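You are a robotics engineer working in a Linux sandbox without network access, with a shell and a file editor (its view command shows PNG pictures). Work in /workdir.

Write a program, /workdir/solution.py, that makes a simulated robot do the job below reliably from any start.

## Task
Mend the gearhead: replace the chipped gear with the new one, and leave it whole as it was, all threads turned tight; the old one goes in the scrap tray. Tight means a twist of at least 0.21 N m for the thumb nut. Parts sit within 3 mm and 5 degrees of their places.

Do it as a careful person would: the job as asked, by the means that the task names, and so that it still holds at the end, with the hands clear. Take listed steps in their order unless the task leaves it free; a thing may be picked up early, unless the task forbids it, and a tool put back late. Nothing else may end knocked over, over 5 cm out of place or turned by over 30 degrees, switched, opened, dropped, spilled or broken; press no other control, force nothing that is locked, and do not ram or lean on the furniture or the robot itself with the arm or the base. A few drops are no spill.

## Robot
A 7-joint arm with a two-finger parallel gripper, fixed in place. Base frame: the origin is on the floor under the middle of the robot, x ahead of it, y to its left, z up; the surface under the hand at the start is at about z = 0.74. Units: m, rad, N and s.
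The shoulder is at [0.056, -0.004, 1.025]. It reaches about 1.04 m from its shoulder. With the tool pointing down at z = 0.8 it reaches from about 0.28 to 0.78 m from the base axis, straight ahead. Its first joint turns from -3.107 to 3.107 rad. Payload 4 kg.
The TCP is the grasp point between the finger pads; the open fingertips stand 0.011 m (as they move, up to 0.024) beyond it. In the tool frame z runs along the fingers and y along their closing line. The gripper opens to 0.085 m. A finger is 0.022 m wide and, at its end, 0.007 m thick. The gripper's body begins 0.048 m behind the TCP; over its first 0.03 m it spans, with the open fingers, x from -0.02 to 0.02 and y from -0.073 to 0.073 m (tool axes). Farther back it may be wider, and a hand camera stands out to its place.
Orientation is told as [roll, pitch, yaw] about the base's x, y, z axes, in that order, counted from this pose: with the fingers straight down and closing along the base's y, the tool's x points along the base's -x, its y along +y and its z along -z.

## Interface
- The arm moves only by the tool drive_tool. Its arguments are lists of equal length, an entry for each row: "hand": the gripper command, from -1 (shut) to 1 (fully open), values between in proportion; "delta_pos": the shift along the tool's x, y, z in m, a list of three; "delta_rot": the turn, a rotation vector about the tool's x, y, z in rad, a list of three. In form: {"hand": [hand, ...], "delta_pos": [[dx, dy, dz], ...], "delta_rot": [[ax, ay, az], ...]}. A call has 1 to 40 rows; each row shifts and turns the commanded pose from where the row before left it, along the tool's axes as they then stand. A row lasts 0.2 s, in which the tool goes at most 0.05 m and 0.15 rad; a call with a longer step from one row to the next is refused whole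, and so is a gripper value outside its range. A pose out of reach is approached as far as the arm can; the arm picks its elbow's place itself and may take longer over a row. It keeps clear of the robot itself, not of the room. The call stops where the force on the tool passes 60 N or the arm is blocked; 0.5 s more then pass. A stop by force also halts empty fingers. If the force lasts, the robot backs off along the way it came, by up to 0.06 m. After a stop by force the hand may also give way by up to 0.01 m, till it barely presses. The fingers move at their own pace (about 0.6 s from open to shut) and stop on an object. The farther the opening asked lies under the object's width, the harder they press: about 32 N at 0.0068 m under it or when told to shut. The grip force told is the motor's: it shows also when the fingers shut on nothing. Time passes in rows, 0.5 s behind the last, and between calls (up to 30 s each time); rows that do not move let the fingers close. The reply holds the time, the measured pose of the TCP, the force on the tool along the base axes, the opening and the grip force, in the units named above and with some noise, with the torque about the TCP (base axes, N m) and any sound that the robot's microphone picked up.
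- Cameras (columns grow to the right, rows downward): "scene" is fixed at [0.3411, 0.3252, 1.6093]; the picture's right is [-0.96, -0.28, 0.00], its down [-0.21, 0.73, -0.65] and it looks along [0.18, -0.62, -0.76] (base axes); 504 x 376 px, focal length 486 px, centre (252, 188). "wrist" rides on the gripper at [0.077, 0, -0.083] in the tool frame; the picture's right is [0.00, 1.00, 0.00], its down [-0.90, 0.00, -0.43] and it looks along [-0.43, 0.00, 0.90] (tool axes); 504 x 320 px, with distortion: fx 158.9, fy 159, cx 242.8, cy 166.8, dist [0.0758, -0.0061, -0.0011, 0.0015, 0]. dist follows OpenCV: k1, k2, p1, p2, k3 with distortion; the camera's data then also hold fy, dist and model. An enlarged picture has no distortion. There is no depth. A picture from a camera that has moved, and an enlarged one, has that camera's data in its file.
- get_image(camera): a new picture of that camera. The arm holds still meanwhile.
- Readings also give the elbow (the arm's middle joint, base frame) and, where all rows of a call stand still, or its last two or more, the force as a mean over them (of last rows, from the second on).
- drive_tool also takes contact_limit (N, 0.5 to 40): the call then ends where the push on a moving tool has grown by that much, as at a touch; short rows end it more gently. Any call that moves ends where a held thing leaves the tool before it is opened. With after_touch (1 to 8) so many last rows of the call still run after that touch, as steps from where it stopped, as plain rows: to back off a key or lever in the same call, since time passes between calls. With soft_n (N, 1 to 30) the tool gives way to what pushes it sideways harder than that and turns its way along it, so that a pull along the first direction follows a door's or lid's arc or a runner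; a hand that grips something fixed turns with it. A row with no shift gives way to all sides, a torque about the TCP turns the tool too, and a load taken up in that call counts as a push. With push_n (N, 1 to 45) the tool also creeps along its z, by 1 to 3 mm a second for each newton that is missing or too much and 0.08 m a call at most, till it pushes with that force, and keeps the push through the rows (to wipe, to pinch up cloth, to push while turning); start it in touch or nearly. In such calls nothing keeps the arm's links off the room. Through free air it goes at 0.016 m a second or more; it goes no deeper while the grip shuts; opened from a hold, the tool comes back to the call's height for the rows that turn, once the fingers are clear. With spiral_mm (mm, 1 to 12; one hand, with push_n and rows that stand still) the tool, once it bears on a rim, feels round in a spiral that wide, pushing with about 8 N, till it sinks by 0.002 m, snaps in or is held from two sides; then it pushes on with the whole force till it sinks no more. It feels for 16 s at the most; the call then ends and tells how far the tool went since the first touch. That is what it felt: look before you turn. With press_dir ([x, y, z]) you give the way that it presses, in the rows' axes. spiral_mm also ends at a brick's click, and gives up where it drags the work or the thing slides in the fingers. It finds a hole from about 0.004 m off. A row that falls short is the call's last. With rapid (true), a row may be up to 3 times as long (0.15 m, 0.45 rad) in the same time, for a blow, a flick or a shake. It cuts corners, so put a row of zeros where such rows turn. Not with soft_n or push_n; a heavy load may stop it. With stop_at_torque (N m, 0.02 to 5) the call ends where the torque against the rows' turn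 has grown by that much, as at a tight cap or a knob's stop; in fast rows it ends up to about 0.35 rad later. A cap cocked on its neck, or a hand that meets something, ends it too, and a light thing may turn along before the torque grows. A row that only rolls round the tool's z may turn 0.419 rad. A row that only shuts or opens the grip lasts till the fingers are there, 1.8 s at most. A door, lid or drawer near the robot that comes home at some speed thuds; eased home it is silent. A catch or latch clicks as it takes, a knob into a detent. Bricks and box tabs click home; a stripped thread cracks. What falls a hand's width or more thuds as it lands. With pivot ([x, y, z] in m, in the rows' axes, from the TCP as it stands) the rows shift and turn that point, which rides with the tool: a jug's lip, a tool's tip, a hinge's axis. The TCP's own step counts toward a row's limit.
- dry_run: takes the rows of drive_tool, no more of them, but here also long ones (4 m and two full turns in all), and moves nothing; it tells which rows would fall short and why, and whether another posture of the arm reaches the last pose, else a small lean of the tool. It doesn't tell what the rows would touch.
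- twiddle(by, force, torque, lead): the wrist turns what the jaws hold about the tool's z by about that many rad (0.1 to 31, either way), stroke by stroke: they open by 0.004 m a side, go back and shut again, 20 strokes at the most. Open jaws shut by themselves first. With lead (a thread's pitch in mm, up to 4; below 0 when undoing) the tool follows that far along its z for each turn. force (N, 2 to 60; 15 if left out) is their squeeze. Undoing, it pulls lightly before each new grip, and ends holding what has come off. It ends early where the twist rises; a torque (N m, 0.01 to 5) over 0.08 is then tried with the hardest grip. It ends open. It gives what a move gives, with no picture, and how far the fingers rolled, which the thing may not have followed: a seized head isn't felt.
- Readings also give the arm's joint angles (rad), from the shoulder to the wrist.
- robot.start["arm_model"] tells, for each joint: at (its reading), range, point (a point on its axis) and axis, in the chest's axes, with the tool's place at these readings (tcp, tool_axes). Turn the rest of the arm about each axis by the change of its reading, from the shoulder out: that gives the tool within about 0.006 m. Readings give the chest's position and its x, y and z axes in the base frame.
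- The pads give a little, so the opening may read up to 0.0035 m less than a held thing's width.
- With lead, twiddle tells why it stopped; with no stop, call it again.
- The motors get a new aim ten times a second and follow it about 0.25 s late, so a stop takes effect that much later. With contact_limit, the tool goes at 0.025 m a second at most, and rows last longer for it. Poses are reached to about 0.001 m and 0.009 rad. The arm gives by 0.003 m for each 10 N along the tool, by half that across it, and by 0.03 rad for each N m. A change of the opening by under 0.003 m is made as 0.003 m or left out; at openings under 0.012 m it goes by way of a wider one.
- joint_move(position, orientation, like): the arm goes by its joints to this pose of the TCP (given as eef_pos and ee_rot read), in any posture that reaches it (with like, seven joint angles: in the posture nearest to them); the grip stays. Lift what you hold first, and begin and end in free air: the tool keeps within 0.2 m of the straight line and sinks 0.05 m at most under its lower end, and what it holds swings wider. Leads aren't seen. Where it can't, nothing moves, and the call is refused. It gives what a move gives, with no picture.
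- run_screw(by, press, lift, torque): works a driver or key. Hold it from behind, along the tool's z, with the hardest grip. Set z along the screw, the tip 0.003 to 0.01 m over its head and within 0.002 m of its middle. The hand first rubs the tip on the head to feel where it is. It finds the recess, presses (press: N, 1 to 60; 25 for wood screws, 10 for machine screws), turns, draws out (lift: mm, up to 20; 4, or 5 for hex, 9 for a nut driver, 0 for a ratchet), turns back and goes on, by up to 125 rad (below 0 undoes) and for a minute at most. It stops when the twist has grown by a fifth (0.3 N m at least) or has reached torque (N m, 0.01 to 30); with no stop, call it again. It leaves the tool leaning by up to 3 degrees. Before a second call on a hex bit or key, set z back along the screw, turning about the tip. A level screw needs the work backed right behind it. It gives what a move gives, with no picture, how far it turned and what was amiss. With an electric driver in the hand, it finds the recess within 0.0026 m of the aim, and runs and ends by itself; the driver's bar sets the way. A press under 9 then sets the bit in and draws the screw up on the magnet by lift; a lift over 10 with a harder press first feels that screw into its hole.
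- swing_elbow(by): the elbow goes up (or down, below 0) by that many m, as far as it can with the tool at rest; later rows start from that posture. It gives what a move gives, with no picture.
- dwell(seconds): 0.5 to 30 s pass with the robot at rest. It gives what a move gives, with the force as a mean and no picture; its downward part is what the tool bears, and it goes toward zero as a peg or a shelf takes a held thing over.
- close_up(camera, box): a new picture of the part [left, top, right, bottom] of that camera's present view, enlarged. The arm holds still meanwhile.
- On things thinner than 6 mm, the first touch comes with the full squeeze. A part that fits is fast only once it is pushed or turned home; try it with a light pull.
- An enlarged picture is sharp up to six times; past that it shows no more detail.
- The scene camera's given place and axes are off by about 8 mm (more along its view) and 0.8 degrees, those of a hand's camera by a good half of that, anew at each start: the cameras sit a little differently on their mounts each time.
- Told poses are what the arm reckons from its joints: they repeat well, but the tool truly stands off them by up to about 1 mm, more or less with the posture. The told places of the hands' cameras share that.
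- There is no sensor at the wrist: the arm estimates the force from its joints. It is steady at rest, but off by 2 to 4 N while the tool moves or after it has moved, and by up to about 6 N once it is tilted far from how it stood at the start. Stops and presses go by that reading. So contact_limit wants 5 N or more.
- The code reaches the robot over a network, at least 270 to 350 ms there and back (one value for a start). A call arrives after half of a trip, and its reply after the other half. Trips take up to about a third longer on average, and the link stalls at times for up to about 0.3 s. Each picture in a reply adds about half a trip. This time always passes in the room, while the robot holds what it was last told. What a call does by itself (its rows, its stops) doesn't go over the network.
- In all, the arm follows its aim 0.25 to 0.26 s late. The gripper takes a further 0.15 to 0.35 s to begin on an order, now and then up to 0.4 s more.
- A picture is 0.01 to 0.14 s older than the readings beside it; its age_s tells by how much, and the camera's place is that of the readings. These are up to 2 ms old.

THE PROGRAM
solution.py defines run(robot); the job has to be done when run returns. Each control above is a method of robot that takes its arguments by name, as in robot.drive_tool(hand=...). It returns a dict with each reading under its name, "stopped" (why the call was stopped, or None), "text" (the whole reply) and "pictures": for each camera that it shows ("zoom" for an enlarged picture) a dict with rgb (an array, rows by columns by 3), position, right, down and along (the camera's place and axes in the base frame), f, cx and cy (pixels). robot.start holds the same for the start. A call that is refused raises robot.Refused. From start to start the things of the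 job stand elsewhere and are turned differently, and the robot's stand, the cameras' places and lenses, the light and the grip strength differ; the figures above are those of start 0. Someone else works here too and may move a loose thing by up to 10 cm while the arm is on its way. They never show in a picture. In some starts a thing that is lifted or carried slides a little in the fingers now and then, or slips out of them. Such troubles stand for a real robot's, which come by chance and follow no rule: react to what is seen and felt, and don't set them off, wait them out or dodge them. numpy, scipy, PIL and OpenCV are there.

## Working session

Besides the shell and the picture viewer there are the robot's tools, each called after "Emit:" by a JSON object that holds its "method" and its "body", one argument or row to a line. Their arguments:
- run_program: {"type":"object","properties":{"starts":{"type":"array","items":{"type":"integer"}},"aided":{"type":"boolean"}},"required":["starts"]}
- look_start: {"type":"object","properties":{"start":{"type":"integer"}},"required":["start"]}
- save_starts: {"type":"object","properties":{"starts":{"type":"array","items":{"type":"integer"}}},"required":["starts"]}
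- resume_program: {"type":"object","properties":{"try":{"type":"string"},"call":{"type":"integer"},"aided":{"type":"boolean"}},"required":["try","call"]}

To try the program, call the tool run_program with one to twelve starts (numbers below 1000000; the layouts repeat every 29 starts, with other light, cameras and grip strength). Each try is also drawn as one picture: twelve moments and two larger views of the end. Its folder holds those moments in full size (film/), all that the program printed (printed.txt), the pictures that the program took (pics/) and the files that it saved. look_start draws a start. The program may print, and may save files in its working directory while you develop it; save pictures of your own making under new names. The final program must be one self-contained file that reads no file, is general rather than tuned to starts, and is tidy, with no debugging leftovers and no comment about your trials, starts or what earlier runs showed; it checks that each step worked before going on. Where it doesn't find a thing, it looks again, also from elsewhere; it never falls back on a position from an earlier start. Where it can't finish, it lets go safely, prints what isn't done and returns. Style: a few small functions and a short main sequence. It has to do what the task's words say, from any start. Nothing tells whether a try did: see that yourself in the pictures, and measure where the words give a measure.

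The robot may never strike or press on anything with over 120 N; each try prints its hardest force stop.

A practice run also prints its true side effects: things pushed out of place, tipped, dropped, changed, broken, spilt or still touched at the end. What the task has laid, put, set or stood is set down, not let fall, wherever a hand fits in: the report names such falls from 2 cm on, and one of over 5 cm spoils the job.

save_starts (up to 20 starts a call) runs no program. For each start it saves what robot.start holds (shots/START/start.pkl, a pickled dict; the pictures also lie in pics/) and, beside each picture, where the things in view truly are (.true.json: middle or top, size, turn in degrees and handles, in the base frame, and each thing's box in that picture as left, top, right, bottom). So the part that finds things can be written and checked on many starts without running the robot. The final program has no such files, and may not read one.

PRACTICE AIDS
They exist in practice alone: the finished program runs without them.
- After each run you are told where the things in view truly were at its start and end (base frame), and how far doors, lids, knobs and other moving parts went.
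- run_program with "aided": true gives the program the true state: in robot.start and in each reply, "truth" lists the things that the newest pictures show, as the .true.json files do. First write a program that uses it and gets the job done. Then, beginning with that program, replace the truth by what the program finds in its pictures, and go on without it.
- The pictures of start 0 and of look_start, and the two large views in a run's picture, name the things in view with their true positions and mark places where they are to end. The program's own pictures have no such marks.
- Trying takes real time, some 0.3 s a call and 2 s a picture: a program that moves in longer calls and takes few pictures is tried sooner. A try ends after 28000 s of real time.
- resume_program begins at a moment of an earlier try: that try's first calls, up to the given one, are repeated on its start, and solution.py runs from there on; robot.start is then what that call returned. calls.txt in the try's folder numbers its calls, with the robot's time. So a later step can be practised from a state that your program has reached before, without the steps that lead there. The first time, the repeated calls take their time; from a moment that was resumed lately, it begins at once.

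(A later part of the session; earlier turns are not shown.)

```bash
cd /workdir && cat build.sh && wc -l src/* && cat src/a_vision.py
```

```text
#!/bin/bash
# build.sh [extra files]
cd /workdir
cat src/a_vision.py src/b_arm.py src/c_bench.py src/d_job.py "$@" > solution.py
python3 -c "import ast;ast.parse(open('solution.py').read())" && wc -l solution.py
  478 src/a_vision.py
  134 src/b_arm.py
  258 src/c_bench.py
  375 src/d_job.py
    6 src/x_stage1.py
   35 src/x_stats.py
  159 src/z_dev.py
 1445 total
"""Mend the gearhead: take it apart, swap the chipped gear for the new one, and build it up again.

Everything is found with the wrist camera, by fitting the edges of a model of each part to
enlarged pictures. Poses are 4 x 4 matrices in the base frame. A part's origin is the middle of
its foot; the gearhead's is on the table, with x along it towards the dressing wheel.
"""
from contextlib import suppress
from dataclasses import dataclass
from functools import lru_cache
from itertools import product

import cv2
import numpy as np
from numpy.linalg import inv, norm
from scipy.ndimage import maximum_filter1d
from scipy.spatial import ConvexHull
from scipy.spatial.transform import Rotation

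PI = np.pi


# ---------------------------------------------------------------- poses

def pose(position=(0, 0, 0), turn=(0, 0, 0)):
    result = np.eye(4)
    result[:3, :3], result[:3, 3] = Rotation.from_rotvec(turn).as_matrix(), position
    return result


def shift(x=0.0, y=0.0, z=0.0):
    return pose((x, y, z))


def spin(angle):
    return pose(turn=(0, 0, angle))


def apply(frame, points):
    return points @ np.swapaxes(frame[..., :3, :3], -1, -2) + frame[..., None, :3, 3]


def turn_of(frame):
    return Rotation.from_matrix(frame[:3, :3]).as_rotvec()


def nudged(frame, change):
    """The frame shifted by change[:3] and turned about its origin by change[3:] (base axes)."""
    return pose(frame[:3, 3] + change[:3], change[3:]) @ pose(turn=turn_of(frame))


def wrap(angle, period=2 * PI):
    return (angle + period / 2) % period - period / 2


def heading(frame):
    return np.arctan2(frame[1, 0], frame[0, 0])


def tilt(frame):
    return np.arccos(np.clip(frame[2, 2], -1, 1))


def at_height(frame, z):
    """The frame moved up or down to this height."""
    return shift(z=z - frame[2, 3]) @ frame


def apart(a, b):
    return norm(a[:2, 3] - b[:2, 3])


# ---------------------------------------------------------------- shapes

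def circle(radius, x=0.0):
    angles = np.linspace(0, 2 * PI, 24, endpoint=False)
    return np.c_[x + radius * np.cos(angles), radius * np.sin(angles)]


def slab(length, width, corner):
    x, y = length / 2, width / 2
    half = np.array([(x, corner - y), (x, y - corner), (x - corner, y), (corner - x, y)])
    return np.vstack([half, -half])


def cog(teeth):
    """The outline of a gear of module 2.5 mm, with a tooth on its x axis."""
    pitch = teeth * 0.00125
    flank = np.array([(pitch - 0.0031, 0.0022), (pitch - 0.0005, 0.002), (pitch + 0.0023, 0.0008)])
    tooth = np.vstack([flank * (1, -1), flank[::-1]])
    return np.vstack([tooth @ spin(2 * PI * k / teeth)[:2, :2].T for k in range(teeth)])


def prism(outline, bottom, top):
    return np.array([(x, y, z) for z in (bottom, top) for x, y in outline])


def planes(corners):
    return np.unique(ConvexHull(corners).equations.round(6), axis=0)


def hidden(eye, points, solids):
    """Which points lie in or behind one of the convex solids, as seen from the eye."""
    result = np.zeros(len(points), bool)
    for solid in solids:
        start = solid[:, :3] @ eye + solid[:, 3] + 0.0002
        slope = (points - eye) @ solid[:, :3].T + 1e-12
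        enter = np.where(slope < 0, -start / slope, 0).max(1)
        leave = np.where(slope > 0, -start / slope, 1).min(1)
        result |= enter < leave
    return result


class Shape:
    """Upright prisms, each given as (outline, bottom, top, colour, holes).

    The first is its body. It looks the same when turned by its period; 0 means that it is round.
    Rows of edges hold a point, the edge's direction and a side; rows of spots a point on a face,
    its colour and a side. Side 1 shows only from above, -1 only from below, 0 from both.
    """

    def __init__(self, period, *prisms):
        self.period, self.prisms = period, prisms
        self.blocks, self.solids, edges, spots = [], [], [], []
        for outline, bottom, top, colour, holes in prisms:
            toothed = len(outline) > 24
            core = circle(norm(outline, axis=1).min()) if toothed else outline
            self.blocks.append(prism(outline, bottom, top))
            self.solids.append(planes(prism(core, bottom, top)))
            inner = self.inside(core, holes)
            for z, side in ((bottom, -1), (top, 1)):
                edges += self.along(outline, z, side * toothed)
                edges += [row for hole in holes for row in self.along(hole, z, side)]
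                spots += [(*point, z, colour, side) for point in inner]
        self.edges, self.spots = np.array(edges), np.array(spots)
        self.points = np.vstack([self.edges[:, :3], self.spots[:, :3], np.zeros(3)])
        self.radius, self.middle = norm(self.edges[:, :2], axis=1).max(), self.blocks[0].mean(0)
        self.long, self.reversible = self.radius > 0.05, len(prisms) == 1

    def turns(self, step, span=np.inf):
        """Turns about z that move the rim step by step, by up to span either way."""
        count = int(np.ceil(min(self.period / 2 * self.radius, span) / step - 0.5))
        return [spin(k * step / self.radius) for k in range(-count, count + 1)]

    def tipped(self, roll, pitch=0.0, yaw=0.0):
        """A turn about its middle."""
        turn = Rotation.from_euler("xyz", (roll, pitch, yaw)).as_rotvec()
        return pose(self.middle, turn) @ shift(*-self.middle)

    def resting(self, place):
        """It as it is turned in this place, with its middle over the origin and nothing below that."""
        x, y, _ = apply(place, self.middle[None])[0]
        return shift(-x, -y, -apply(place, self.points)[:, 2].min()) @ place

    def tumbles(self):
        """The ways in which it may lie after a fall."""
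        rolls = np.arange(-10 * self.long, 11) * PI / 10
        rolls = rolls[np.abs(rolls) < 1.6] if self.reversible else rolls
        if self.long:
            turns = product(rolls, np.linspace(-0.45, 0.45, 7), np.arange(0, PI, 0.1))
        else:
            turns = [(roll, 0, yaw) for roll in rolls for yaw in np.arange(0, 2 * PI, 0.3 / (np.sin(roll) + 0.04))]
        return [self.resting(self.tipped(*turn)) for turn in turns]

    def lookalikes(self):
        """Half turns that hardly change its outline."""
        return [self.tipped(roll, 0, yaw) for roll in (0, PI)[:2 - self.reversible] for yaw in (0, PI)[:1 + self.long]]

    @staticmethod
    def along(outline, z, side):
        rows = []
        for a, b in zip(outline, np.roll(outline, -1, 0)):
            count = int(np.ceil(norm(b - a) / 0.005))
            way = (b - a) / norm(b - a)
            rows += [(*(a + (b - a) * (k + 0.5) / count), z, *way, 0, side) for k in range(count)]
        return rows

    @staticmethod
    def inside(outline, holes):
        def depth(rim, point):
            return cv2.pointPolygonTest((rim * 1000).astype("f4"), tuple(point * 1000), True)

        tries = np.random.default_rng(0).uniform(outline.min(0), outline.max(0), (200, 2))
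        return [p for p in tries
                if depth(outline, p) > 1.8 and all(depth(hole, p) < -1.8 for hole in holes)][:24]

    def placed(self, x, z):
        """The prisms of this shape, moved to become part of a larger one."""
        return [(outline + (x, 0), bottom + z, top + z, colour, [hole + (x, 0) for hole in holes])
                for outline, bottom, top, colour, holes in self.prisms]


PALE, DARK, RED, GOLD, BROWN = range(5)
STUD_X, SHAFT_X, WHEEL_X = 0.076, -0.007, 0.0355
GEAR_Z, COVER_Z, SPACER_Z, PLATE_Z, NUT_Z = 0.022, 0.034, 0.044, 0.062, 0.071
SHAFT_TOP, STUD_TOP, TRAY_FLOOR = 0.058, 0.083, 0.004
BORE = [circle(0.0043)]
STUD_HOLES = [circle(0.0047, STUD_X), circle(0.0047, -STUD_X)]

NUT = Shape(0, (circle(0.0148), 0.005, 0.016, DARK, BORE), (circle(0.008), 0, 0.005, DARK, BORE))
SPACER = Shape(0, (circle(0.009), 0, 0.012, PALE, BORE))
NEW_GEAR, OLD_GEAR = [
    Shape(PI / 8, (cog(16), 0, 0.010, colour, BORE), (circle(0.011), 0.010, 0.022, colour, BORE))
    for colour in (GOLD, BROWN)]
PLATE = Shape(2 * PI, (slab(0.176, 0.042, 0.010), 0, 0.009, GOLD,
                       STUD_HOLES + [circle(0.011, SHAFT_X), circle(0.0138, WHEEL_X)]))
COVER = Shape(2 * PI, (slab(0.176, 0.062, 0.008), 0, 0.028, RED, STUD_HOLES + [circle(0.011, WHEEL_X)]),
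              (circle(0.010, SHAFT_X), 0.028, 0.047, RED, []))
TRAY = Shape(PI, (slab(0.130, 0.100, 0.004), 0, 0.035, GOLD, []),
             (slab(0.1225, 0.0925, 0.003), TRAY_FLOOR, 0.035, GOLD, []))
HOUSING = Shape(PI, (slab(0.225, 0.090, 0.001), 0, 0.010, PALE, []),
                (slab(0.176, 0.062, 0.008), 0.010, COVER_Z, RED, []))
PINS = Shape(2 * PI, *[(circle(radius, x), GEAR_Z, top, PALE, []) for radius, x, top in (
    (0.004, STUD_X, STUD_TOP), (0.004, -STUD_X, STUD_TOP),
    (0.004, SHAFT_X, SHAFT_TOP), (0.011, WHEEL_X, SHAFT_TOP))])
GEARHEAD = Shape(2 * PI, *HOUSING.prisms, *COVER.placed(0, COVER_Z), *PLATE.placed(0, PLATE_Z),
                 *NUT.placed(STUD_X, NUT_Z), *NUT.placed(-STUD_X, NUT_Z))


def fingertip(opening):
    """How far the fingertips stand beyond the TCP; they swing on links 57 mm long."""
    return np.sqrt(0.05715 ** 2 - (opening / 2 - 0.0054) ** 2) - 0.0327


@lru_cache(None)
def hand_blocks(millimetres):
    """The corners of convex blocks that hold the fingers and the palm (tool frame)."""
    y, z = millimetres / 2000, fingertip(millimetres / 1000)
    profiles = [(0.0115, [(y, z), (y + 0.008, z), (y, z - 0.04), (y + 0.016, z - 0.04)]),
                (0.015, [(y + 0.008, z - 0.02), (y + 0.012, z - 0.02), (y + 0.003, z - 0.05),
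                         (y + 0.034, z - 0.05)]),
                (0.02, [(y + 0.002, z - 0.04), (y + 0.03, z - 0.045), (0.073, -0.07), (0.008, -0.08)]),
                (0.02, [(0, -0.048), (0.04, -0.048), (0, -0.08), (0.04, -0.08)])]
    return np.array([[(front * x, side * y, z) for y, z in profile for front in (1, -1)]
                     for x, profile in profiles for side in (1, -1)])


@lru_cache(None)
def hand_points(millimetres):
    """Points all over the hand, its camera and the wrist (tool frame)."""
    camera = prism(slab(0.05, 0.095, 0.005) + (0.075, 0), -0.11, -0.072)
    wrist = prism(slab(0.09, 0.09, 0.025), -0.3, -0.085)
    return np.vstack([(block * share + block[:, None] * (1 - share)).reshape(-1, 3)
                      for block in (*hand_blocks(millimetres), camera, wrist) for share in (0.25, 0.5)])


# ---------------------------------------------------------------- seeing

def camera_pose(picture):
    axes = np.c_[picture["right"], picture["down"], picture["along"]]
    return pose(picture["position"], Rotation.from_matrix(axes).as_rotvec())


class View:
    """An undistorted wrist picture, with the poses of the camera and of the tool that bore it."""

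    def __init__(self, picture, told_mount, mount, opening):
        self.tool = camera_pose(picture) @ inv(told_mount)
        self.camera = self.tool @ mount
        self.f, self.centre = picture["f"], np.array([picture["cx"], picture["cy"]]) - 0.5
        self.rgb = cv2.GaussianBlur(picture["rgb"].astype("f4"), (0, 0), 0.8)
        self.size = np.array(self.rgb.shape[1::-1])
        self.hand, self.open = [], np.ones(self.rgb.shape[:2], "f4")
        for block in apply(self.tool, hand_blocks(round(opening * 1000))):
            self.hand.append(planes(block))
            cv2.fillConvexPoly(self.open, cv2.convexHull(self.pixels(block).astype("i4")), 0)
        self.open[[0, -1]] = self.open[:, [0, -1]] = 0
        tone = np.sqrt(self.rgb + 8) * 20
        dx, dy = cv2.Sobel(tone, -1, 1, 0) / 8, cv2.Sobel(tone, -1, 0, 1) / 8
        self.slopes = np.dstack([(dx * dx).mean(2), (dx * dy).mean(2), (dy * dy).mean(2)])
        self.faint = max(1.0, 2.5 * np.median(np.sqrt(self.slopes[..., 0] + self.slopes[..., 2])))

    def pixels(self, points, camera=None):
        local = apply(inv(self.camera if camera is None else camera), points)
        return local[..., :2] / np.maximum(local[..., 2:], 0.01) * self.f + self.centre

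    def grain(self, points):
        """Metres per pixel at these points."""
        return np.maximum((points - self.camera[:3, 3]) @ self.camera[:3, 2], 0.01) / self.f

    def shows(self, points):
        pixels = self.pixels(points)
        framed = ((pixels > 2) & (pixels < self.size - 3)).all(1)
        return framed & ~hidden(self.camera[:3, 3], points, self.hand)

    def facing(self, shape, place, rows):
        """Those rows of a shape's edges or spots that the shape itself does not hide."""
        eye = (inv(place) @ self.camera)[:3, 3]
        turned_to_us = rows[:, -1] * (eye[2] - rows[:, 2]) >= 0
        return rows[turned_to_us & ~hidden(eye, rows[:, :3], shape.solids)]

    def colours(self):
        """For each pixel, how well it suits each of the five colours (0 to 1)."""
        r, g, b = np.moveaxis(self.rgb, 2, 0) + 10
        bright = np.maximum(r, b) / np.percentile(np.maximum(r, b), 80)
        yellow, glare = (g - b) / r, ramp(g, 195, 225) * ramp(g / np.median(g), 1.05, 1.25)
        red, plain = ramp((r - g) / r, 0.35, 0.5), ramp((r - b) / r, 0.4, 0.25)
        warm = ramp(yellow, 0.04, 0.15) * (1 - red)
        gold = warm * np.maximum(ramp(yellow, 0.22, 0.28), ramp(bright, 0.6, 0.8))
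        brown = warm * ramp(yellow, 0.36, 0.28) * ramp(bright, 0.95, 0.75)
        return np.dstack([plain * ramp(bright, 0.25, 0.45), plain * ramp(bright, 0.8, 0.6), red,
                          np.maximum(gold, 0.8 * glare), brown])


def ramp(values, none, full):
    return np.clip((values - none) / (full - none), 0, 1)


def contrast(slopes, normals):
    """The strength of edges with these normals, less that of edges square to them."""
    x, y = normals[..., 0], normals[..., 1]
    across = np.maximum(slopes[..., 0] * x * x + 2 * slopes[..., 1] * x * y + slopes[..., 2] * y * y, 0)
    along = np.maximum(slopes[..., 0] + slopes[..., 2] - across, 0)
    return np.sqrt(across) - np.sqrt(along)


def sample(image, pixels):
    return cv2.remap(image, pixels.astype("f4"), None, cv2.INTER_LINEAR)


def thinned(rows, count):
    return rows[np.linspace(0, len(rows) - 1, min(count, len(rows))).astype(int)]


class Matcher:
    """Rates rough places of a shape by its edges and colours, each allowed to be a step off."""

    def __init__(self, view, step, about):
        self.view, self.step = view, step
        spread = np.ones((2 * int(round(0.5 * step / view.grain(about))) + 1,) * 2, np.uint8)
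        normals = [np.array([-np.sin(a), np.cos(a)]) for a in np.arange(12) * PI / 12]
        strong = [contrast(view.slopes, normal) / view.faint for normal in normals]
        self.edges = np.dstack([cv2.dilate(ramp(s, 0.5, 3.5), spread) for s in strong])
        self.colours = view.colours()

    def read(self, maps, pixels, layer):
        """The mean of the maps at each row of pixels, leaving out those behind the hand."""
        x, y = np.moveaxis(np.clip(pixels.round().astype(int), 0, self.view.size - 1), -1, 0)
        seen = self.view.open[y, x]
        return (maps[y, x, layer] * seen).sum(1) / np.maximum(seen.sum(1), 0.4 * seen.shape[1])

    def rate(self, shape, place, offsets):
        """A score from 0 to 1 for the shape at this place, moved by each of the offsets."""
        view, offsets = self.view, offsets[:, None]
        edges, spots = (view.facing(shape, place, rows) for rows in (shape.edges, shape.spots))
        edges, spots = thinned(edges, 120), thinned(spots, 40)
        scores = np.zeros(len(offsets))
        if len(spots) and len(edges):
            pixels = view.pixels(apply(place, spots[:, :3]) + offsets)
            scores = self.read(self.colours, pixels, spots[:, 3].astype(int))
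            likely = scores > 0.4
            points = apply(place, edges[:, :3]) + offsets[likely]
            pixels = view.pixels(points)
            way = view.pixels(points + 0.001 * edges[:, 3:6] @ place[:3, :3].T) - pixels
            layer = (np.arctan2(way[..., 1], way[..., 0]) * 12 / PI).round().astype(int) % 12
            scores[~likely] = 0
            scores[likely] *= self.read(self.edges, pixels, layer)
        return scores


def grid(span, step, depth=0.0):
    across = np.arange(-round(span / step), round(span / step) + 1) * step
    levels = np.linspace(-depth, depth, 2 * round(depth / step / 2) + 1) if depth else [0]
    return np.stack(np.meshgrid(across, across, levels), -1).reshape(-1, 3)


def search(view, shape, places, offsets, step, count, possible=lambda place: True):
    """The best distinct matches among the places, each moved by the offsets."""
    matcher = Matcher(view, step, places[0][:3, 3])
    scores = np.array([matcher.rate(shape, place, offsets) for place in places])
    found = []
    for k, n in zip(*np.unravel_index(np.argsort(-scores, axis=None)[:3000], scores.shape)):
        if len(found) == count or scores[k, n] < 0.15:
            break
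        place = shift(*offsets[n]) @ places[k]
        differs = (apart(place, other) > 0.6 * shape.radius or tilt(inv(other) @ place) > 0.7 for other in found)
        if all(differs) and possible(place):
            found.append(place)
    return found


class Trace:
    """The picture's edges that lie within reach of a shape's edges, and how far off they are."""

    def __init__(self, view, shape, place, reach):
        edges = view.facing(shape, place, shape.edges)
        self.whole = len(edges)
        edges = edges[view.shows(apply(place, edges[:, :3]))]
        if len(edges) < 12:
            edges = shape.edges[:1]
        points = apply(place, edges[:, :3])
        self.view, self.points, self.grain = view, edges[:, :3], view.grain(points)
        pixels = view.pixels(points)
        way = view.pixels(points + 0.0001 * edges[:, 3:6] @ place[:3, :3].T) - pixels
        self.normals = way[:, ::-1] * (1, -1) / (norm(way, axis=1)[:, None] + 1e-9)
        steps = np.linspace(-1, 1, 41)
        offsets = np.maximum(reach / self.grain, 2.0)[:, None] * steps
        probes = pixels[:, None] + self.normals[:, None] * offsets[..., None]
        profile = contrast(sample(view.slopes, probes), self.normals[:, None]) / view.faint
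        peaks = (profile > 1) & (profile >= np.roll(profile, 1, 1)) & (profile >= np.roll(profile, -1, 1))
        peaks[:, [0, -1]] = False
        nearest = (peaks * np.abs(profile) ** 0.3 * np.exp(-steps ** 2)).argmax(1)
        self.found, self.targets = peaks.any(1), probes[np.arange(len(nearest)), nearest]

    def misfit(self, place, camera=None):
        pixels = self.view.pixels(apply(place, self.points), camera)
        return ((pixels - self.targets) * self.normals).sum(1) * self.grain * self.found

    def agrees(self, place):
        return self.found & (np.abs(self.misfit(place)) < np.maximum(0.0005, self.grain))


def solve(misfit, give, noise):
    """The small change that best removes the misfit; give tells how freely each number moves."""
    change, stiffness = np.zeros(len(give)), 1 / np.square(give)
    for _ in range(3):
        errors = misfit(change)
        slopes = np.stack([misfit(change + 1e-5 * e) - errors for e in np.eye(len(give))]) / 1e-5
        weighted = slopes / (noise ** 2 + errors ** 2)
        change -= np.linalg.solve(weighted @ slopes.T + np.diag(stiffness),
                                  weighted @ errors + stiffness * change)
    return change


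FREE = (0.003, 0.003, 0.002, 0.03, 0.03, 0.05)
LEVEL = (0.003, 0.003, 1e-7, 1e-7, 1e-7, 0.05)


def refine(view, shape, place, give, reaches=(0.003, 0.002, 0.0012, 0.0008)):
    """Snap a shape onto the picture's edges. Gives the share of them that agree, and the pose."""
    for reach in reaches:
        trace = Trace(view, shape, place, reach)
        place = nudged(place, solve(lambda c: trace.misfit(nudged(place, c)), give, reach / 4))
    return trace.agrees(place).sum() / max(len(trace.points), 0.4 * trace.whole, 12), place


def fit(view, shape, guesses, span, depth, give=FREE):
    """The best fit of a shape within span and depth of the guesses, as (agreement, pose)."""
    step = max(0.0025 if shape.long else 0.0015, span / 10)
    places = [guess @ turn for guess in guesses for turn in shape.turns(step, span)]
    matches = search(view, shape, places, grid(span, step, depth), step, 2)
    return best(refine(view, shape, place, give) for place in matches + guesses[:1])


def best(fits):
    return max(fits, key=lambda result: result[0])


def calibrate(views, frame, mount):
    """The gearhead's pose and the camera's true place on the hand, from views all round."""
    def traces(places, reach):
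        return [Trace(view, GEARHEAD, place, reach) for view, place in zip(views, places)]

    def misfit(change):
        moved, camera = nudged(frame, change[:6]), mount @ pose(change[6:9], change[9:])
        return np.concatenate([trace.misfit(moved, trace.view.tool @ camera) for trace in found])

    found = traces([fit(view, GEARHEAD, [frame], 0.02, 0.012)[1] for view in views], 0.001)
    for noise in (0.01, 0.001, 0.0003, 0.0002, 0.0002):
        change = solve(misfit, LEVEL + (0.005,) * 6, noise)
        frame, mount = nudged(frame, change[:6]), mount @ pose(change[6:9], change[9:])
        for view in views:
            view.camera = view.tool @ mount
        if noise < 0.0005:
            found = traces([frame] * len(views), 0.0012)
    return np.concatenate([trace.agrees(frame) for trace in found]).mean(), frame, mount


def bare_table(view, ground):
    """Which points of a grid on the table show the one large stretch of plain table."""
    pixels = view.pixels(ground)
    edges = np.sqrt(view.slopes[..., 0] + view.slopes[..., 2]) > 1.5 * view.faint
    plain = sample(cv2.erode(view.open * ~edges, np.ones((3, 3))), pixels) > 0.99
    x, y = np.indices(plain.shape) - len(plain) // 2
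    core = cv2.erode(plain.astype(np.uint8), np.ones((11, 11)))
    labels = cv2.connectedComponents(core)[1]
    near = labels[(core > 0) & (np.hypot(x, y) < len(plain) / 7)]
    table = labels == np.bincount(near, minlength=1).argmax()
    return (cv2.dilate((table * core).astype(np.uint8), np.ones((11, 11))) > 0)
```

```bash
cd /workdir && cat src/b_arm.py src/c_bench.py
```

```text
# ---------------------------------------------------------------- moving

class Trouble(Exception):
    """A step did not go as it should."""


class Lost(Exception):
    """A thing is nowhere to be seen."""


DOWN = pose(turn=(0, PI, 0))
WIDEST, WRIST, REACH = 0.085, 0.31, 0.725


def hanging(position, yaw):
    """The tool's pose when it points straight down."""
    return pose(position, (0, 0, yaw)) @ DOWN


def lean_and_yaw(tool):
    axis = np.cross((0, 0, -1), tool[:3, 2])
    lean = axis / max(norm(axis), 1e-9) * tilt(tool @ DOWN)
    return lean, heading(pose(turn=-lean) @ tool @ DOWN)


class Arm:
    """The robot, driven by poses. Its aim is the pose that it was last told to take."""

    def __init__(self, robot):
        self.robot, self.reading, self.opening, self.slipped = robot, robot.start, WIDEST, False
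        self.lens, self.aim = robot.start["pictures"]["wrist"], self.tool
        self.told_mount = self.mount = inv(self.tool) @ camera_pose(self.lens)
        self.shoulder = np.add(robot.start["chest position"], robot.start["arm_model"]["point"][1])

    @property
    def tool(self):
        turn = Rotation.from_euler("xyz", self.reading["ee_rot"]).as_rotvec()
        return pose(self.reading["eef_pos"], turn) @ DOWN

    def wrist(self, tool):
        return tool[:3, 3] - WRIST * tool[:3, 2] - self.shoulder

    def reaches(self, tool):
        return norm(self.wrist(tool)) < REACH and norm(self.wrist(tool)[:2]) > 0.22

    def last_joint(self, tool):
        """About what the last joint would read at this pose."""
        def roll(at):
            return lean_and_yaw(at)[1] - np.arctan2(*self.wrist(at)[1::-1])

        return wrap(self.reading["joint angles"][6] + roll(tool) - roll(self.tool))

    def leaned(self, tool, pivot, spare=0.0):
        """The pose leaned outward about the pivot till it is in reach, with height to spare."""
        axis = np.cross(pivot - self.shoulder, (0, 0, 1))
        for angle in np.arange(0, 0.9, 0.03):
            result = pose(pivot, axis / norm(axis) * angle) @ shift(*-pivot) @ tool
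            if norm(self.wrist(shift(z=spare) @ result)) < REACH:
                break
        return result

    def line(self, start, end, step):
        """Poses from start to end, turning the way that keeps the last joint in its range."""
        (lean, yaw), (end_lean, end_yaw) = lean_and_yaw(start), lean_and_yaw(end)
        roll, way = self.last_joint(end) - self.last_joint(start), end[:3, 3] - start[:3, 3]
        turn = roll + wrap(end_yaw - yaw - roll)
        count = int(max(norm(way) / step, np.hypot(turn, norm(end_lean - lean)) / 0.13)) + 1
        return [pose(start[:3, 3] + way * t, lean + (end_lean - lean) * t) @ spin(yaw + turn * t) @ DOWN
                for t in np.arange(1, count + 1) / count]

    def drive(self, poses, **options):
        """Go through the poses, a row for each. Tells whether a limit in the options was met."""
        for first in range(0, len(poses), 40):
            batch = poses[first:first + 40]
            steps = [inv(a) @ b for a, b in zip([self.aim] + batch, batch)]
            self.reading = self.robot.drive_tool(
                hand=[self.opening / WIDEST * 2 - 1] * len(steps),
                delta_pos=[step[:3, 3].tolist() for step in steps],
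                delta_rot=[turn_of(step).round(7).tolist() for step in steps], **options)
            why, self.aim = self.reading["stopped"], batch[-1]
            astray = norm(self.tool[:3, 3] - self.aim[:3, 3]) > 0.012
            if why or astray or "push_n" in options:
                self.aim = self.tool
            if why and "left the tool" in why:
                self.slipped = True
                raise Trouble("it slipped out of the fingers")
            if why and options:
                return True
            if why or astray and "push_n" not in options:
                raise Trouble(why or "the arm fell short of its aim")
        return False

    def follow(self, poses, step=0.045, **options):
        """Go straight from pose to pose. The aim is then drawn a little toward the reading."""
        rows = [row for a, b in zip([self.aim] + poses, poses) for row in self.line(a, b, step)]
        touched = self.drive(rows, **options)
        error = inv(self.aim) @ self.tool
        self.aim = self.aim @ pose(error[:3, 3] / 4, turn_of(error) / 4)
        return touched

    def lift(self, height, step=0.045, **options):
        return self.follow([shift(z=height) @ self.aim], step, **options)

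    def roll(self, angle, **options):
        """Turn about the tool's z; a positive angle tightens a thread."""
        count = int(abs(angle) / 0.3) + 1
        return self.drive([self.aim @ spin(angle * (k + 1) / count) for k in range(count)], **options)

    def grip(self, opening):
        self.opening = opening
        self.drive([self.aim])
        return self.reading["opening"]

    def look(self, points=None):
        """An enlarged picture that frames the points, or else all that the camera sees."""
        lens = self.lens
        size = np.array(lens["rgb"].shape[1::-1])
        middle, half = size / 2, size / 2
        if points is not None:
            local = apply(inv(self.tool @ self.mount), points)
            slopes = np.clip(local[:, :2] / np.maximum(local[:, 2:], 0.02), -2, 2)
            bulge = 1 + lens["dist"][0] * np.square(slopes).sum(1, keepdims=True)
            pixels = np.clip(slopes * bulge * lens["f"] + (lens["cx"], lens["cy"]), 0, size)
            half = size / 2 * max(*np.ptp(pixels, axis=0) / size, 1 / 6)
            middle = np.clip((pixels.min(0) + pixels.max(0)) / 2, half, size - half)
        box = np.r_[middle - half, middle + half].round().astype(int).tolist()
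        picture = self.robot.close_up(camera="wrist", box=box)["pictures"]["zoom"]
        return View(picture, self.told_mount, self.mount, self.reading["opening"])

    def look_at(self, shape, place, span):
        corners = prism(slab(2 * span, 2 * span, 0), 0, 0)
        return self.look((apply(place, shape.points[::5])[:, None] + corners).reshape(-1, 3))


# ---------------------------------------------------------------- knowing the bench

TABLE_Z, HIGH = 0.74, 0.32
LEAFLET_X, LEAFLET_Y, LEAFLET_SLOPE, LEAFLET_TOP = 0.38, 0.07, 1.4, 0.27
EXIT_Y, CELL, ASKEW = 0.085, 0.003, 0.12
AXIS = np.arange(-250, 251) * CELL
GROUND = np.stack([*np.meshgrid(AXIS, AXIS), np.zeros((len(AXIS),) * 2)], -1)


@dataclass(eq=False)
class Thing:
    name: str
    shape: Shape
    sure: float                 # the share of its edges that must agree with a picture
    width: float = 0.0          # where the pads take it
    tips: float = 0.0           # the height of the fingertips over its foot
    place: np.ndarray = None    # where it was last
    seat: np.ndarray = None     # its place in the gearhead
    fell: bool = False          # whether it may lie any way up

    @property
    def opening(self):
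        return min(self.width + 0.02, WIDEST)

    def seated(self, above=0.003):
        """Whether it is on its pins, and no higher than that over its seat."""
        offset = inv(self.seat) @ self.place
        square = not self.shape.long or abs(heading(offset)) < 0.05
        return square and tilt(offset) < 0.15 and norm(offset[:2, 3]) < 0.003 and offset[2, 3] < above


def gearhead_guesses(arm):
    """Rough poses of the gearhead, as seen from here and then from all round."""
    height = TABLE_Z + HIGH
    tools = [at_height(arm.aim, max(height, arm.aim[2, 3]))]
    tools += [spin(a) @ hanging((0.5, 0, height), PI / 2) for a in (-0.8, 0, 0.8, -1.6, 1.6)]
    for tool in tools:
        arm.follow([tool])
        view = arm.look()
        middle = shift(*tool[:2, 3], TABLE_Z)
        places = [middle @ turn for turn in GEARHEAD.turns(0.01)]
        yield from search(view, GEARHEAD, places, grid(0.5, 0.01), 0.01, 2)


def viewpoint(arm, place, yaw):
    """A pose high over a place on the table, or as near to that as is easy to reach."""
    way = place[:2, 3] - arm.shoulder[:2]
    spot = arm.shoulder[:2] + way * np.clip(norm(way), 0.33, 0.6) / norm(way)
    return hanging((*spot, TABLE_Z + HIGH), yaw)


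def find_gearhead(arm):
    for guess in gearhead_guesses(arm):
        arm.follow([viewpoint(arm, guess, np.arctan2(guess[1, 3], guess[0, 3]) + PI / 2)])
        view = arm.look_at(GEARHEAD, guess, 0.035)
        agreement, frame = fit(view, GEARHEAD, [guess, guess @ spin(PI)], 0.03, 0.012)
        if agreement > 0.6:
            return pose((*frame[:2, 3], TABLE_Z), (0, 0, heading(frame)))
    raise Trouble("the gearhead was not found")


def measure_gearhead(arm, frame):
    """Look at the gearhead from all round and touch it, which also calibrates the camera."""
    views = []
    for x, z, yaw in ((-0.09, 0.17, 0), (0.07, 0.16, 0), (0, 0.15, -0.8), (0, 0.15, PI / 2), (0, 0.15, PI)):
        tool = frame @ hanging((x, -0.01, z), PI + yaw)
        arm.follow([arm.leaned(tool, tool[:3, 3])])
        views.append(arm.look_at(GEARHEAD, frame, 0.005))
    agreement, frame, mount = calibrate(views, frame, arm.mount)
    if agreement < 0.5:
        raise Trouble("the gearhead could not be measured")
    touch = frame @ hanging((-0.04, 0, NUT_Z + fingertip(0)), PI)
    arm.opening = 0
    arm.follow([shift(z=0.05) @ touch, shift(z=0.012) @ touch])
    touched = arm.lift(-0.024, 0.0015, contact_limit=7)
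    error = arm.tool[2, 3] - touch[2, 3] if touched else 0
    arm.mount = shift(z=-error) @ mount
    arm.lift(0.05)
    return shift(z=error) @ frame


class Bench:
    """Where things are, in and around the gearhead, and how to get about among them."""

    def __init__(self, arm, things):
        self.arm, self.things = arm, things
        self.frame = measure_gearhead(arm, find_gearhead(arm))
        self.table, self.yaw = self.frame[2, 3], heading(self.frame) + PI
        self.held = self.in_hand = None
        self.bare = self.clear = np.zeros(GROUND.shape[:2], bool)

    def local(self, place):
        return (inv(self.frame) @ place)[:3, 3]

    def on_gearhead(self, place):
        return (np.abs(self.local(place)[:2]) < (0.11, 0.045)).all()

    def cells(self, points):
        local = apply(inv(self.frame), points)[..., :2]
        return np.clip(((local - AXIS[0]) / CELL).round().astype("i4"), 0, len(AXIS) - 1)

    def relief(self, margin, without=None, fixed=(HOUSING, PINS)):
        """A map of how high things stand, each grown by the margin.

        What is behind the gearhead, and neither plain table nor a known thing, is taken for the leaflet.
        """
        leaflet = np.clip((GROUND[..., 1] - LEAFLET_Y) * LEAFLET_SLOPE, 0, LEAFLET_TOP)
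        heights = self.table + leaflet * ~self.clear
        known = [(thing.shape, thing.place) for thing in self.things
                 if thing.place is not None and thing not in (without, self.held)]
        known += [(shape, self.frame) for shape in fixed]
        blocks = [apply(place, block) for shape, place in known for block in shape.blocks]
        for block in sorted(blocks, key=lambda corners: corners[:, 2].max()):
            cv2.fillConvexPoly(heights, cv2.convexHull(self.cells(block)), block[:, 2].max())
        return cv2.dilate(heights, np.ones((2 * round(margin / CELL) + 1,) * 2, np.uint8))

    def overlap(self, relief, points):
        """How far the points would have to rise to be clear."""
        x, y = self.cells(points).T
        return (relief[y, x] - points[:, 2]).max()

    def easiest(self, tools, opening, without=None, extra=lambda tool: 0):
        """Of these poses of the tool, the one that is clear, in reach and nearest the usual one."""
        relief, points = self.relief(0.003, without), hand_points(round(opening * 1000))

        def cost(tool):
            lean, yaw = lean_and_yaw(tool)
            awkward = not self.arm.reaches(tool) or abs(self.arm.last_joint(tool)) > 2.7
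            return (500 * max(self.overlap(relief, apply(tool, points)), 0) + 30 * awkward
                    + 3 * norm(lean) + 0.3 * abs(wrap(yaw - self.yaw)) + extra(tool))

        return min(tools, key=cost)

    def travel(self, *targets):
        """Go through the targets, keeping the hand and its load as far above them as it takes."""
        arm, held = self.arm, self.held
        points = hand_points(round(arm.reading["opening"] * 1000))
        step, margin, least = (0.02, 0.012, 0.026) if held else (0.045, 0.022, 0.058)
        load = apply(self.in_hand, held.shape.points) if held else hand_points(round(arm.opening * 1000))
        points = np.vstack([points, load])
        relief = np.maximum(self.relief(0.012) + margin, self.table + least)
        way = [arm.aim] + [at for a, b in zip((arm.aim,) + targets, targets) for at in arm.line(a, b, 0.019)]
        clear = np.array([at[2, 3] + self.overlap(relief, apply(at, points)) for at in way])
        heights = np.maximum(maximum_filter1d(clear, 3), [at[2, 3] for at in way])
        heights = np.minimum(np.maximum.accumulate(heights), np.maximum.accumulate(heights[::-1])[::-1])
        rise = heights[0] - arm.aim[2, 3]
        if rise > 0.003 and arm.lift(rise, 0.01, **({"contact_limit": 20} if held else {})):
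            raise Trouble("it caught on something as it was lifted")
        way = [at_height(at, z) for at, z in zip(way, heights)]
        arm.follow(way[1:] if held else way[2:-1:2] + way[-1:], step)

    def survey(self):
        """Map the plain table round the gearhead."""
        self.travel(viewpoint(self.arm, self.frame @ shift(-0.1, -0.06), self.yaw + PI / 2))
        self.bare = bare_table(self.arm.look(), apply(self.frame, GROUND))
        self.clear = self.bare | (np.abs(GROUND[..., 0]) > LEAFLET_X)

    def free_spots(self, part):
        """Places on the plain table with room for a part and the fingers, the best first.

        A good place is near, in front and out of the other parts' way; the way to it leads over nothing.
        """
        def grown(mask, length, width):
            return cv2.dilate(mask.astype(np.uint8), np.ones((int(width / CELL), int(length / CELL)))) > 0

        size = np.ptp(part.shape.points, axis=0)
        taken = self.relief(0) > self.table + 0.001
        cramped = grown(taken | ~self.bare, max(size[0] + 0.044, 0.08), part.opening + 0.04)
        spots = GROUND[::5, ::5][~cramped[::5, ::5]]
        reach = norm((apply(self.frame, spots) - self.arm.shoulder)[:, :2], axis=1)
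        spots = spots[(reach > 0.28) & (reach < 0.66)]
        exits = np.sign(spots) * (0, EXIT_Y, 0) + (self.local(part.seat)[0], 0, 0)
        ways = np.linspace(exits, spots, 30)
        x, y = self.cells(apply(self.frame, ways)).T
        over = grown(taken, size[0] + 0.015, size[1] + 0.015)[y, x].mean(1)
        in_way = (np.abs(spots) < size / 2 + (0.11, 0.125, 0)).all(1) | (spots[:, 1] > 0.03)
        cost = norm(spots - exits, axis=1) * (1 + 6 * over) + 0.5 * in_way
        return [self.frame @ shift(*spot) for spot in spots[cost.argsort()]]

    def could_lie(self, thing):
        """A test of whether a pose of a thing keeps out of the table and the other solid things."""
        relief = cv2.erode(self.relief(0, thing, [HOUSING]), np.ones((3, 3)))
        return lambda place: self.overlap(relief, apply(place, thing.shape.points)) < 0.018 or (
            thing.seat is not None and apart(place, thing.seat) < 0.005 and place[2, 3] > thing.seat[2, 3] - 0.005)

    def observe(self, thing, guess, span=0.012):
        """A thing's pose near a guess, in an enlarged picture from here, or None."""
        shape = thing.shape
        view = self.arm.look_at(shape, guess, span)
        wobbles = [shape.tipped(0.15 * a, 0.15 * b / (1 + 2 * shape.long)) for a, b in product((0, -1, 1), repeat=2)]
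        guesses = [guess @ turn for turn in shape.lookalikes()[:None if thing.fell else 1 + shape.long]]
        agreement, place = best(
            fit(view, shape, [each @ wobble for wobble in wobbles[:None if thing.fell else 1]], span, span * 0.6)
            for each in guesses)
        on_pins = thing.seat is not None and apart(place, thing.seat) < 0.01
        level = thing.seat[2, 3] if on_pins else self.table
        if place[2, 3] < level + 0.0035 and tilt(place) < 0.1:
            flat = pose((*place[:2, 3], level), (0, 0, heading(place)))
            level_agreement, place = fit(view, shape, [flat], 0.005, 0, LEVEL)
            agreement = (agreement + level_agreement) / 2
        twin = any(other is not thing and other.shape is shape and other.place is not None
                   and apart(other.place, place) < 0.01 for other in self.things)
        return place if agreement > thing.sure and not twin and self.could_lie(thing)(place) else None

    def inspect(self, thing, guess):
        """Go close to where a thing should be, and note its place if it is there."""
        thing.place, self.arm.opening = guess, WIDEST
        self.clear = self.clear | (norm(GROUND - self.local(guess), axis=-1) < thing.shape.radius + 0.02)
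        yaw = lean_and_yaw(self.grip_on(thing))[1] if thing.width and tilt(guess) < ASKEW else self.yaw
        top = apply(guess, thing.shape.points)[:, 2].max()
        tool = hanging((*guess[:2, 3], top + 0.055 + 0.3 * thing.shape.radius), yaw)
        self.travel(self.arm.leaned(tool, guess[:3, 3], 0.03))
        thing.place = self.observe(thing, guess)
        return thing.place is not None

    def locate(self, thing):
        """Find a thing: where it was, or else by searching the table from two sides, nearby first."""
        areas = [self.frame @ shift(x, y) for x in (0.2, 0, 0.4, -0.2, -0.4) for y in (-0.1, 0.1)]
        looks = []
        if thing.place is not None:
            last = shift(*thing.place[:2, 3], self.table)
            if self.inspect(thing, thing.place):
                return
            areas.sort(key=lambda area: apart(area, last))
            looks = [(turn, last) for turn in (0, PI / 2, PI)]
        for turn, area in looks + list(product((0, PI / 2), areas)):
            thing.fell |= turn > 0 and thing.width > 0
            self.travel(viewpoint(self.arm, area, self.yaw + turn))
            places = [self.observe(thing, guess, 0.02) for guess in self.guesses(thing, area)]
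            if any(self.inspect(thing, place) for place in places if place is not None):
                return
        raise Lost(f"the {thing.name} was not found")

    def guesses(self, thing, area):
        """Where a thing may be in this area, on the table or on what stands there."""
        shape, step = thing.shape, 0.007 if thing.shape.long else 0.003
        view = self.arm.look(apply(area, prism(slab(0.3, 0.3, 0), 0, 0.05)))
        offsets = grid(0.13, step)
        if thing.fell:
            x, y = self.cells(offsets + area[:3, 3]).T
            rise = self.relief(0, thing, [HOUSING])[y, x] - self.table
            offsets = np.vstack([offsets, (offsets + np.outer(rise, (0, 0, 1)))[rise > 0.005]])
        places = [area @ turn for turn in (shape.tumbles() if thing.fell else shape.turns(step))]
        return search(view, shape, places, offsets, step, 5 if thing.fell else 3, self.could_lie(thing))

    def grip_on(self, part):
        """The best pose of the tool for taking an upright part where it lies."""
        tools, tips = [], part.place @ shift(z=part.tips)
        for yaw in np.arange(0, 2 * PI, PI if part.shape.long else PI / 12):
            tool = self.arm.leaned(tips @ hanging((0, 0, fingertip(part.width)), yaw), tips[:3, 3], 0.05)
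            askew = inv(part.place) @ tool @ DOWN
            if abs(askew[2, 1]) < 0.05:
                tools.append(shift(z=0.011 * np.sin(tilt(askew))) @ tool)
        if not tools:
            raise Trouble("it lies out of reach")
        return self.easiest(tools, part.opening, part)
```

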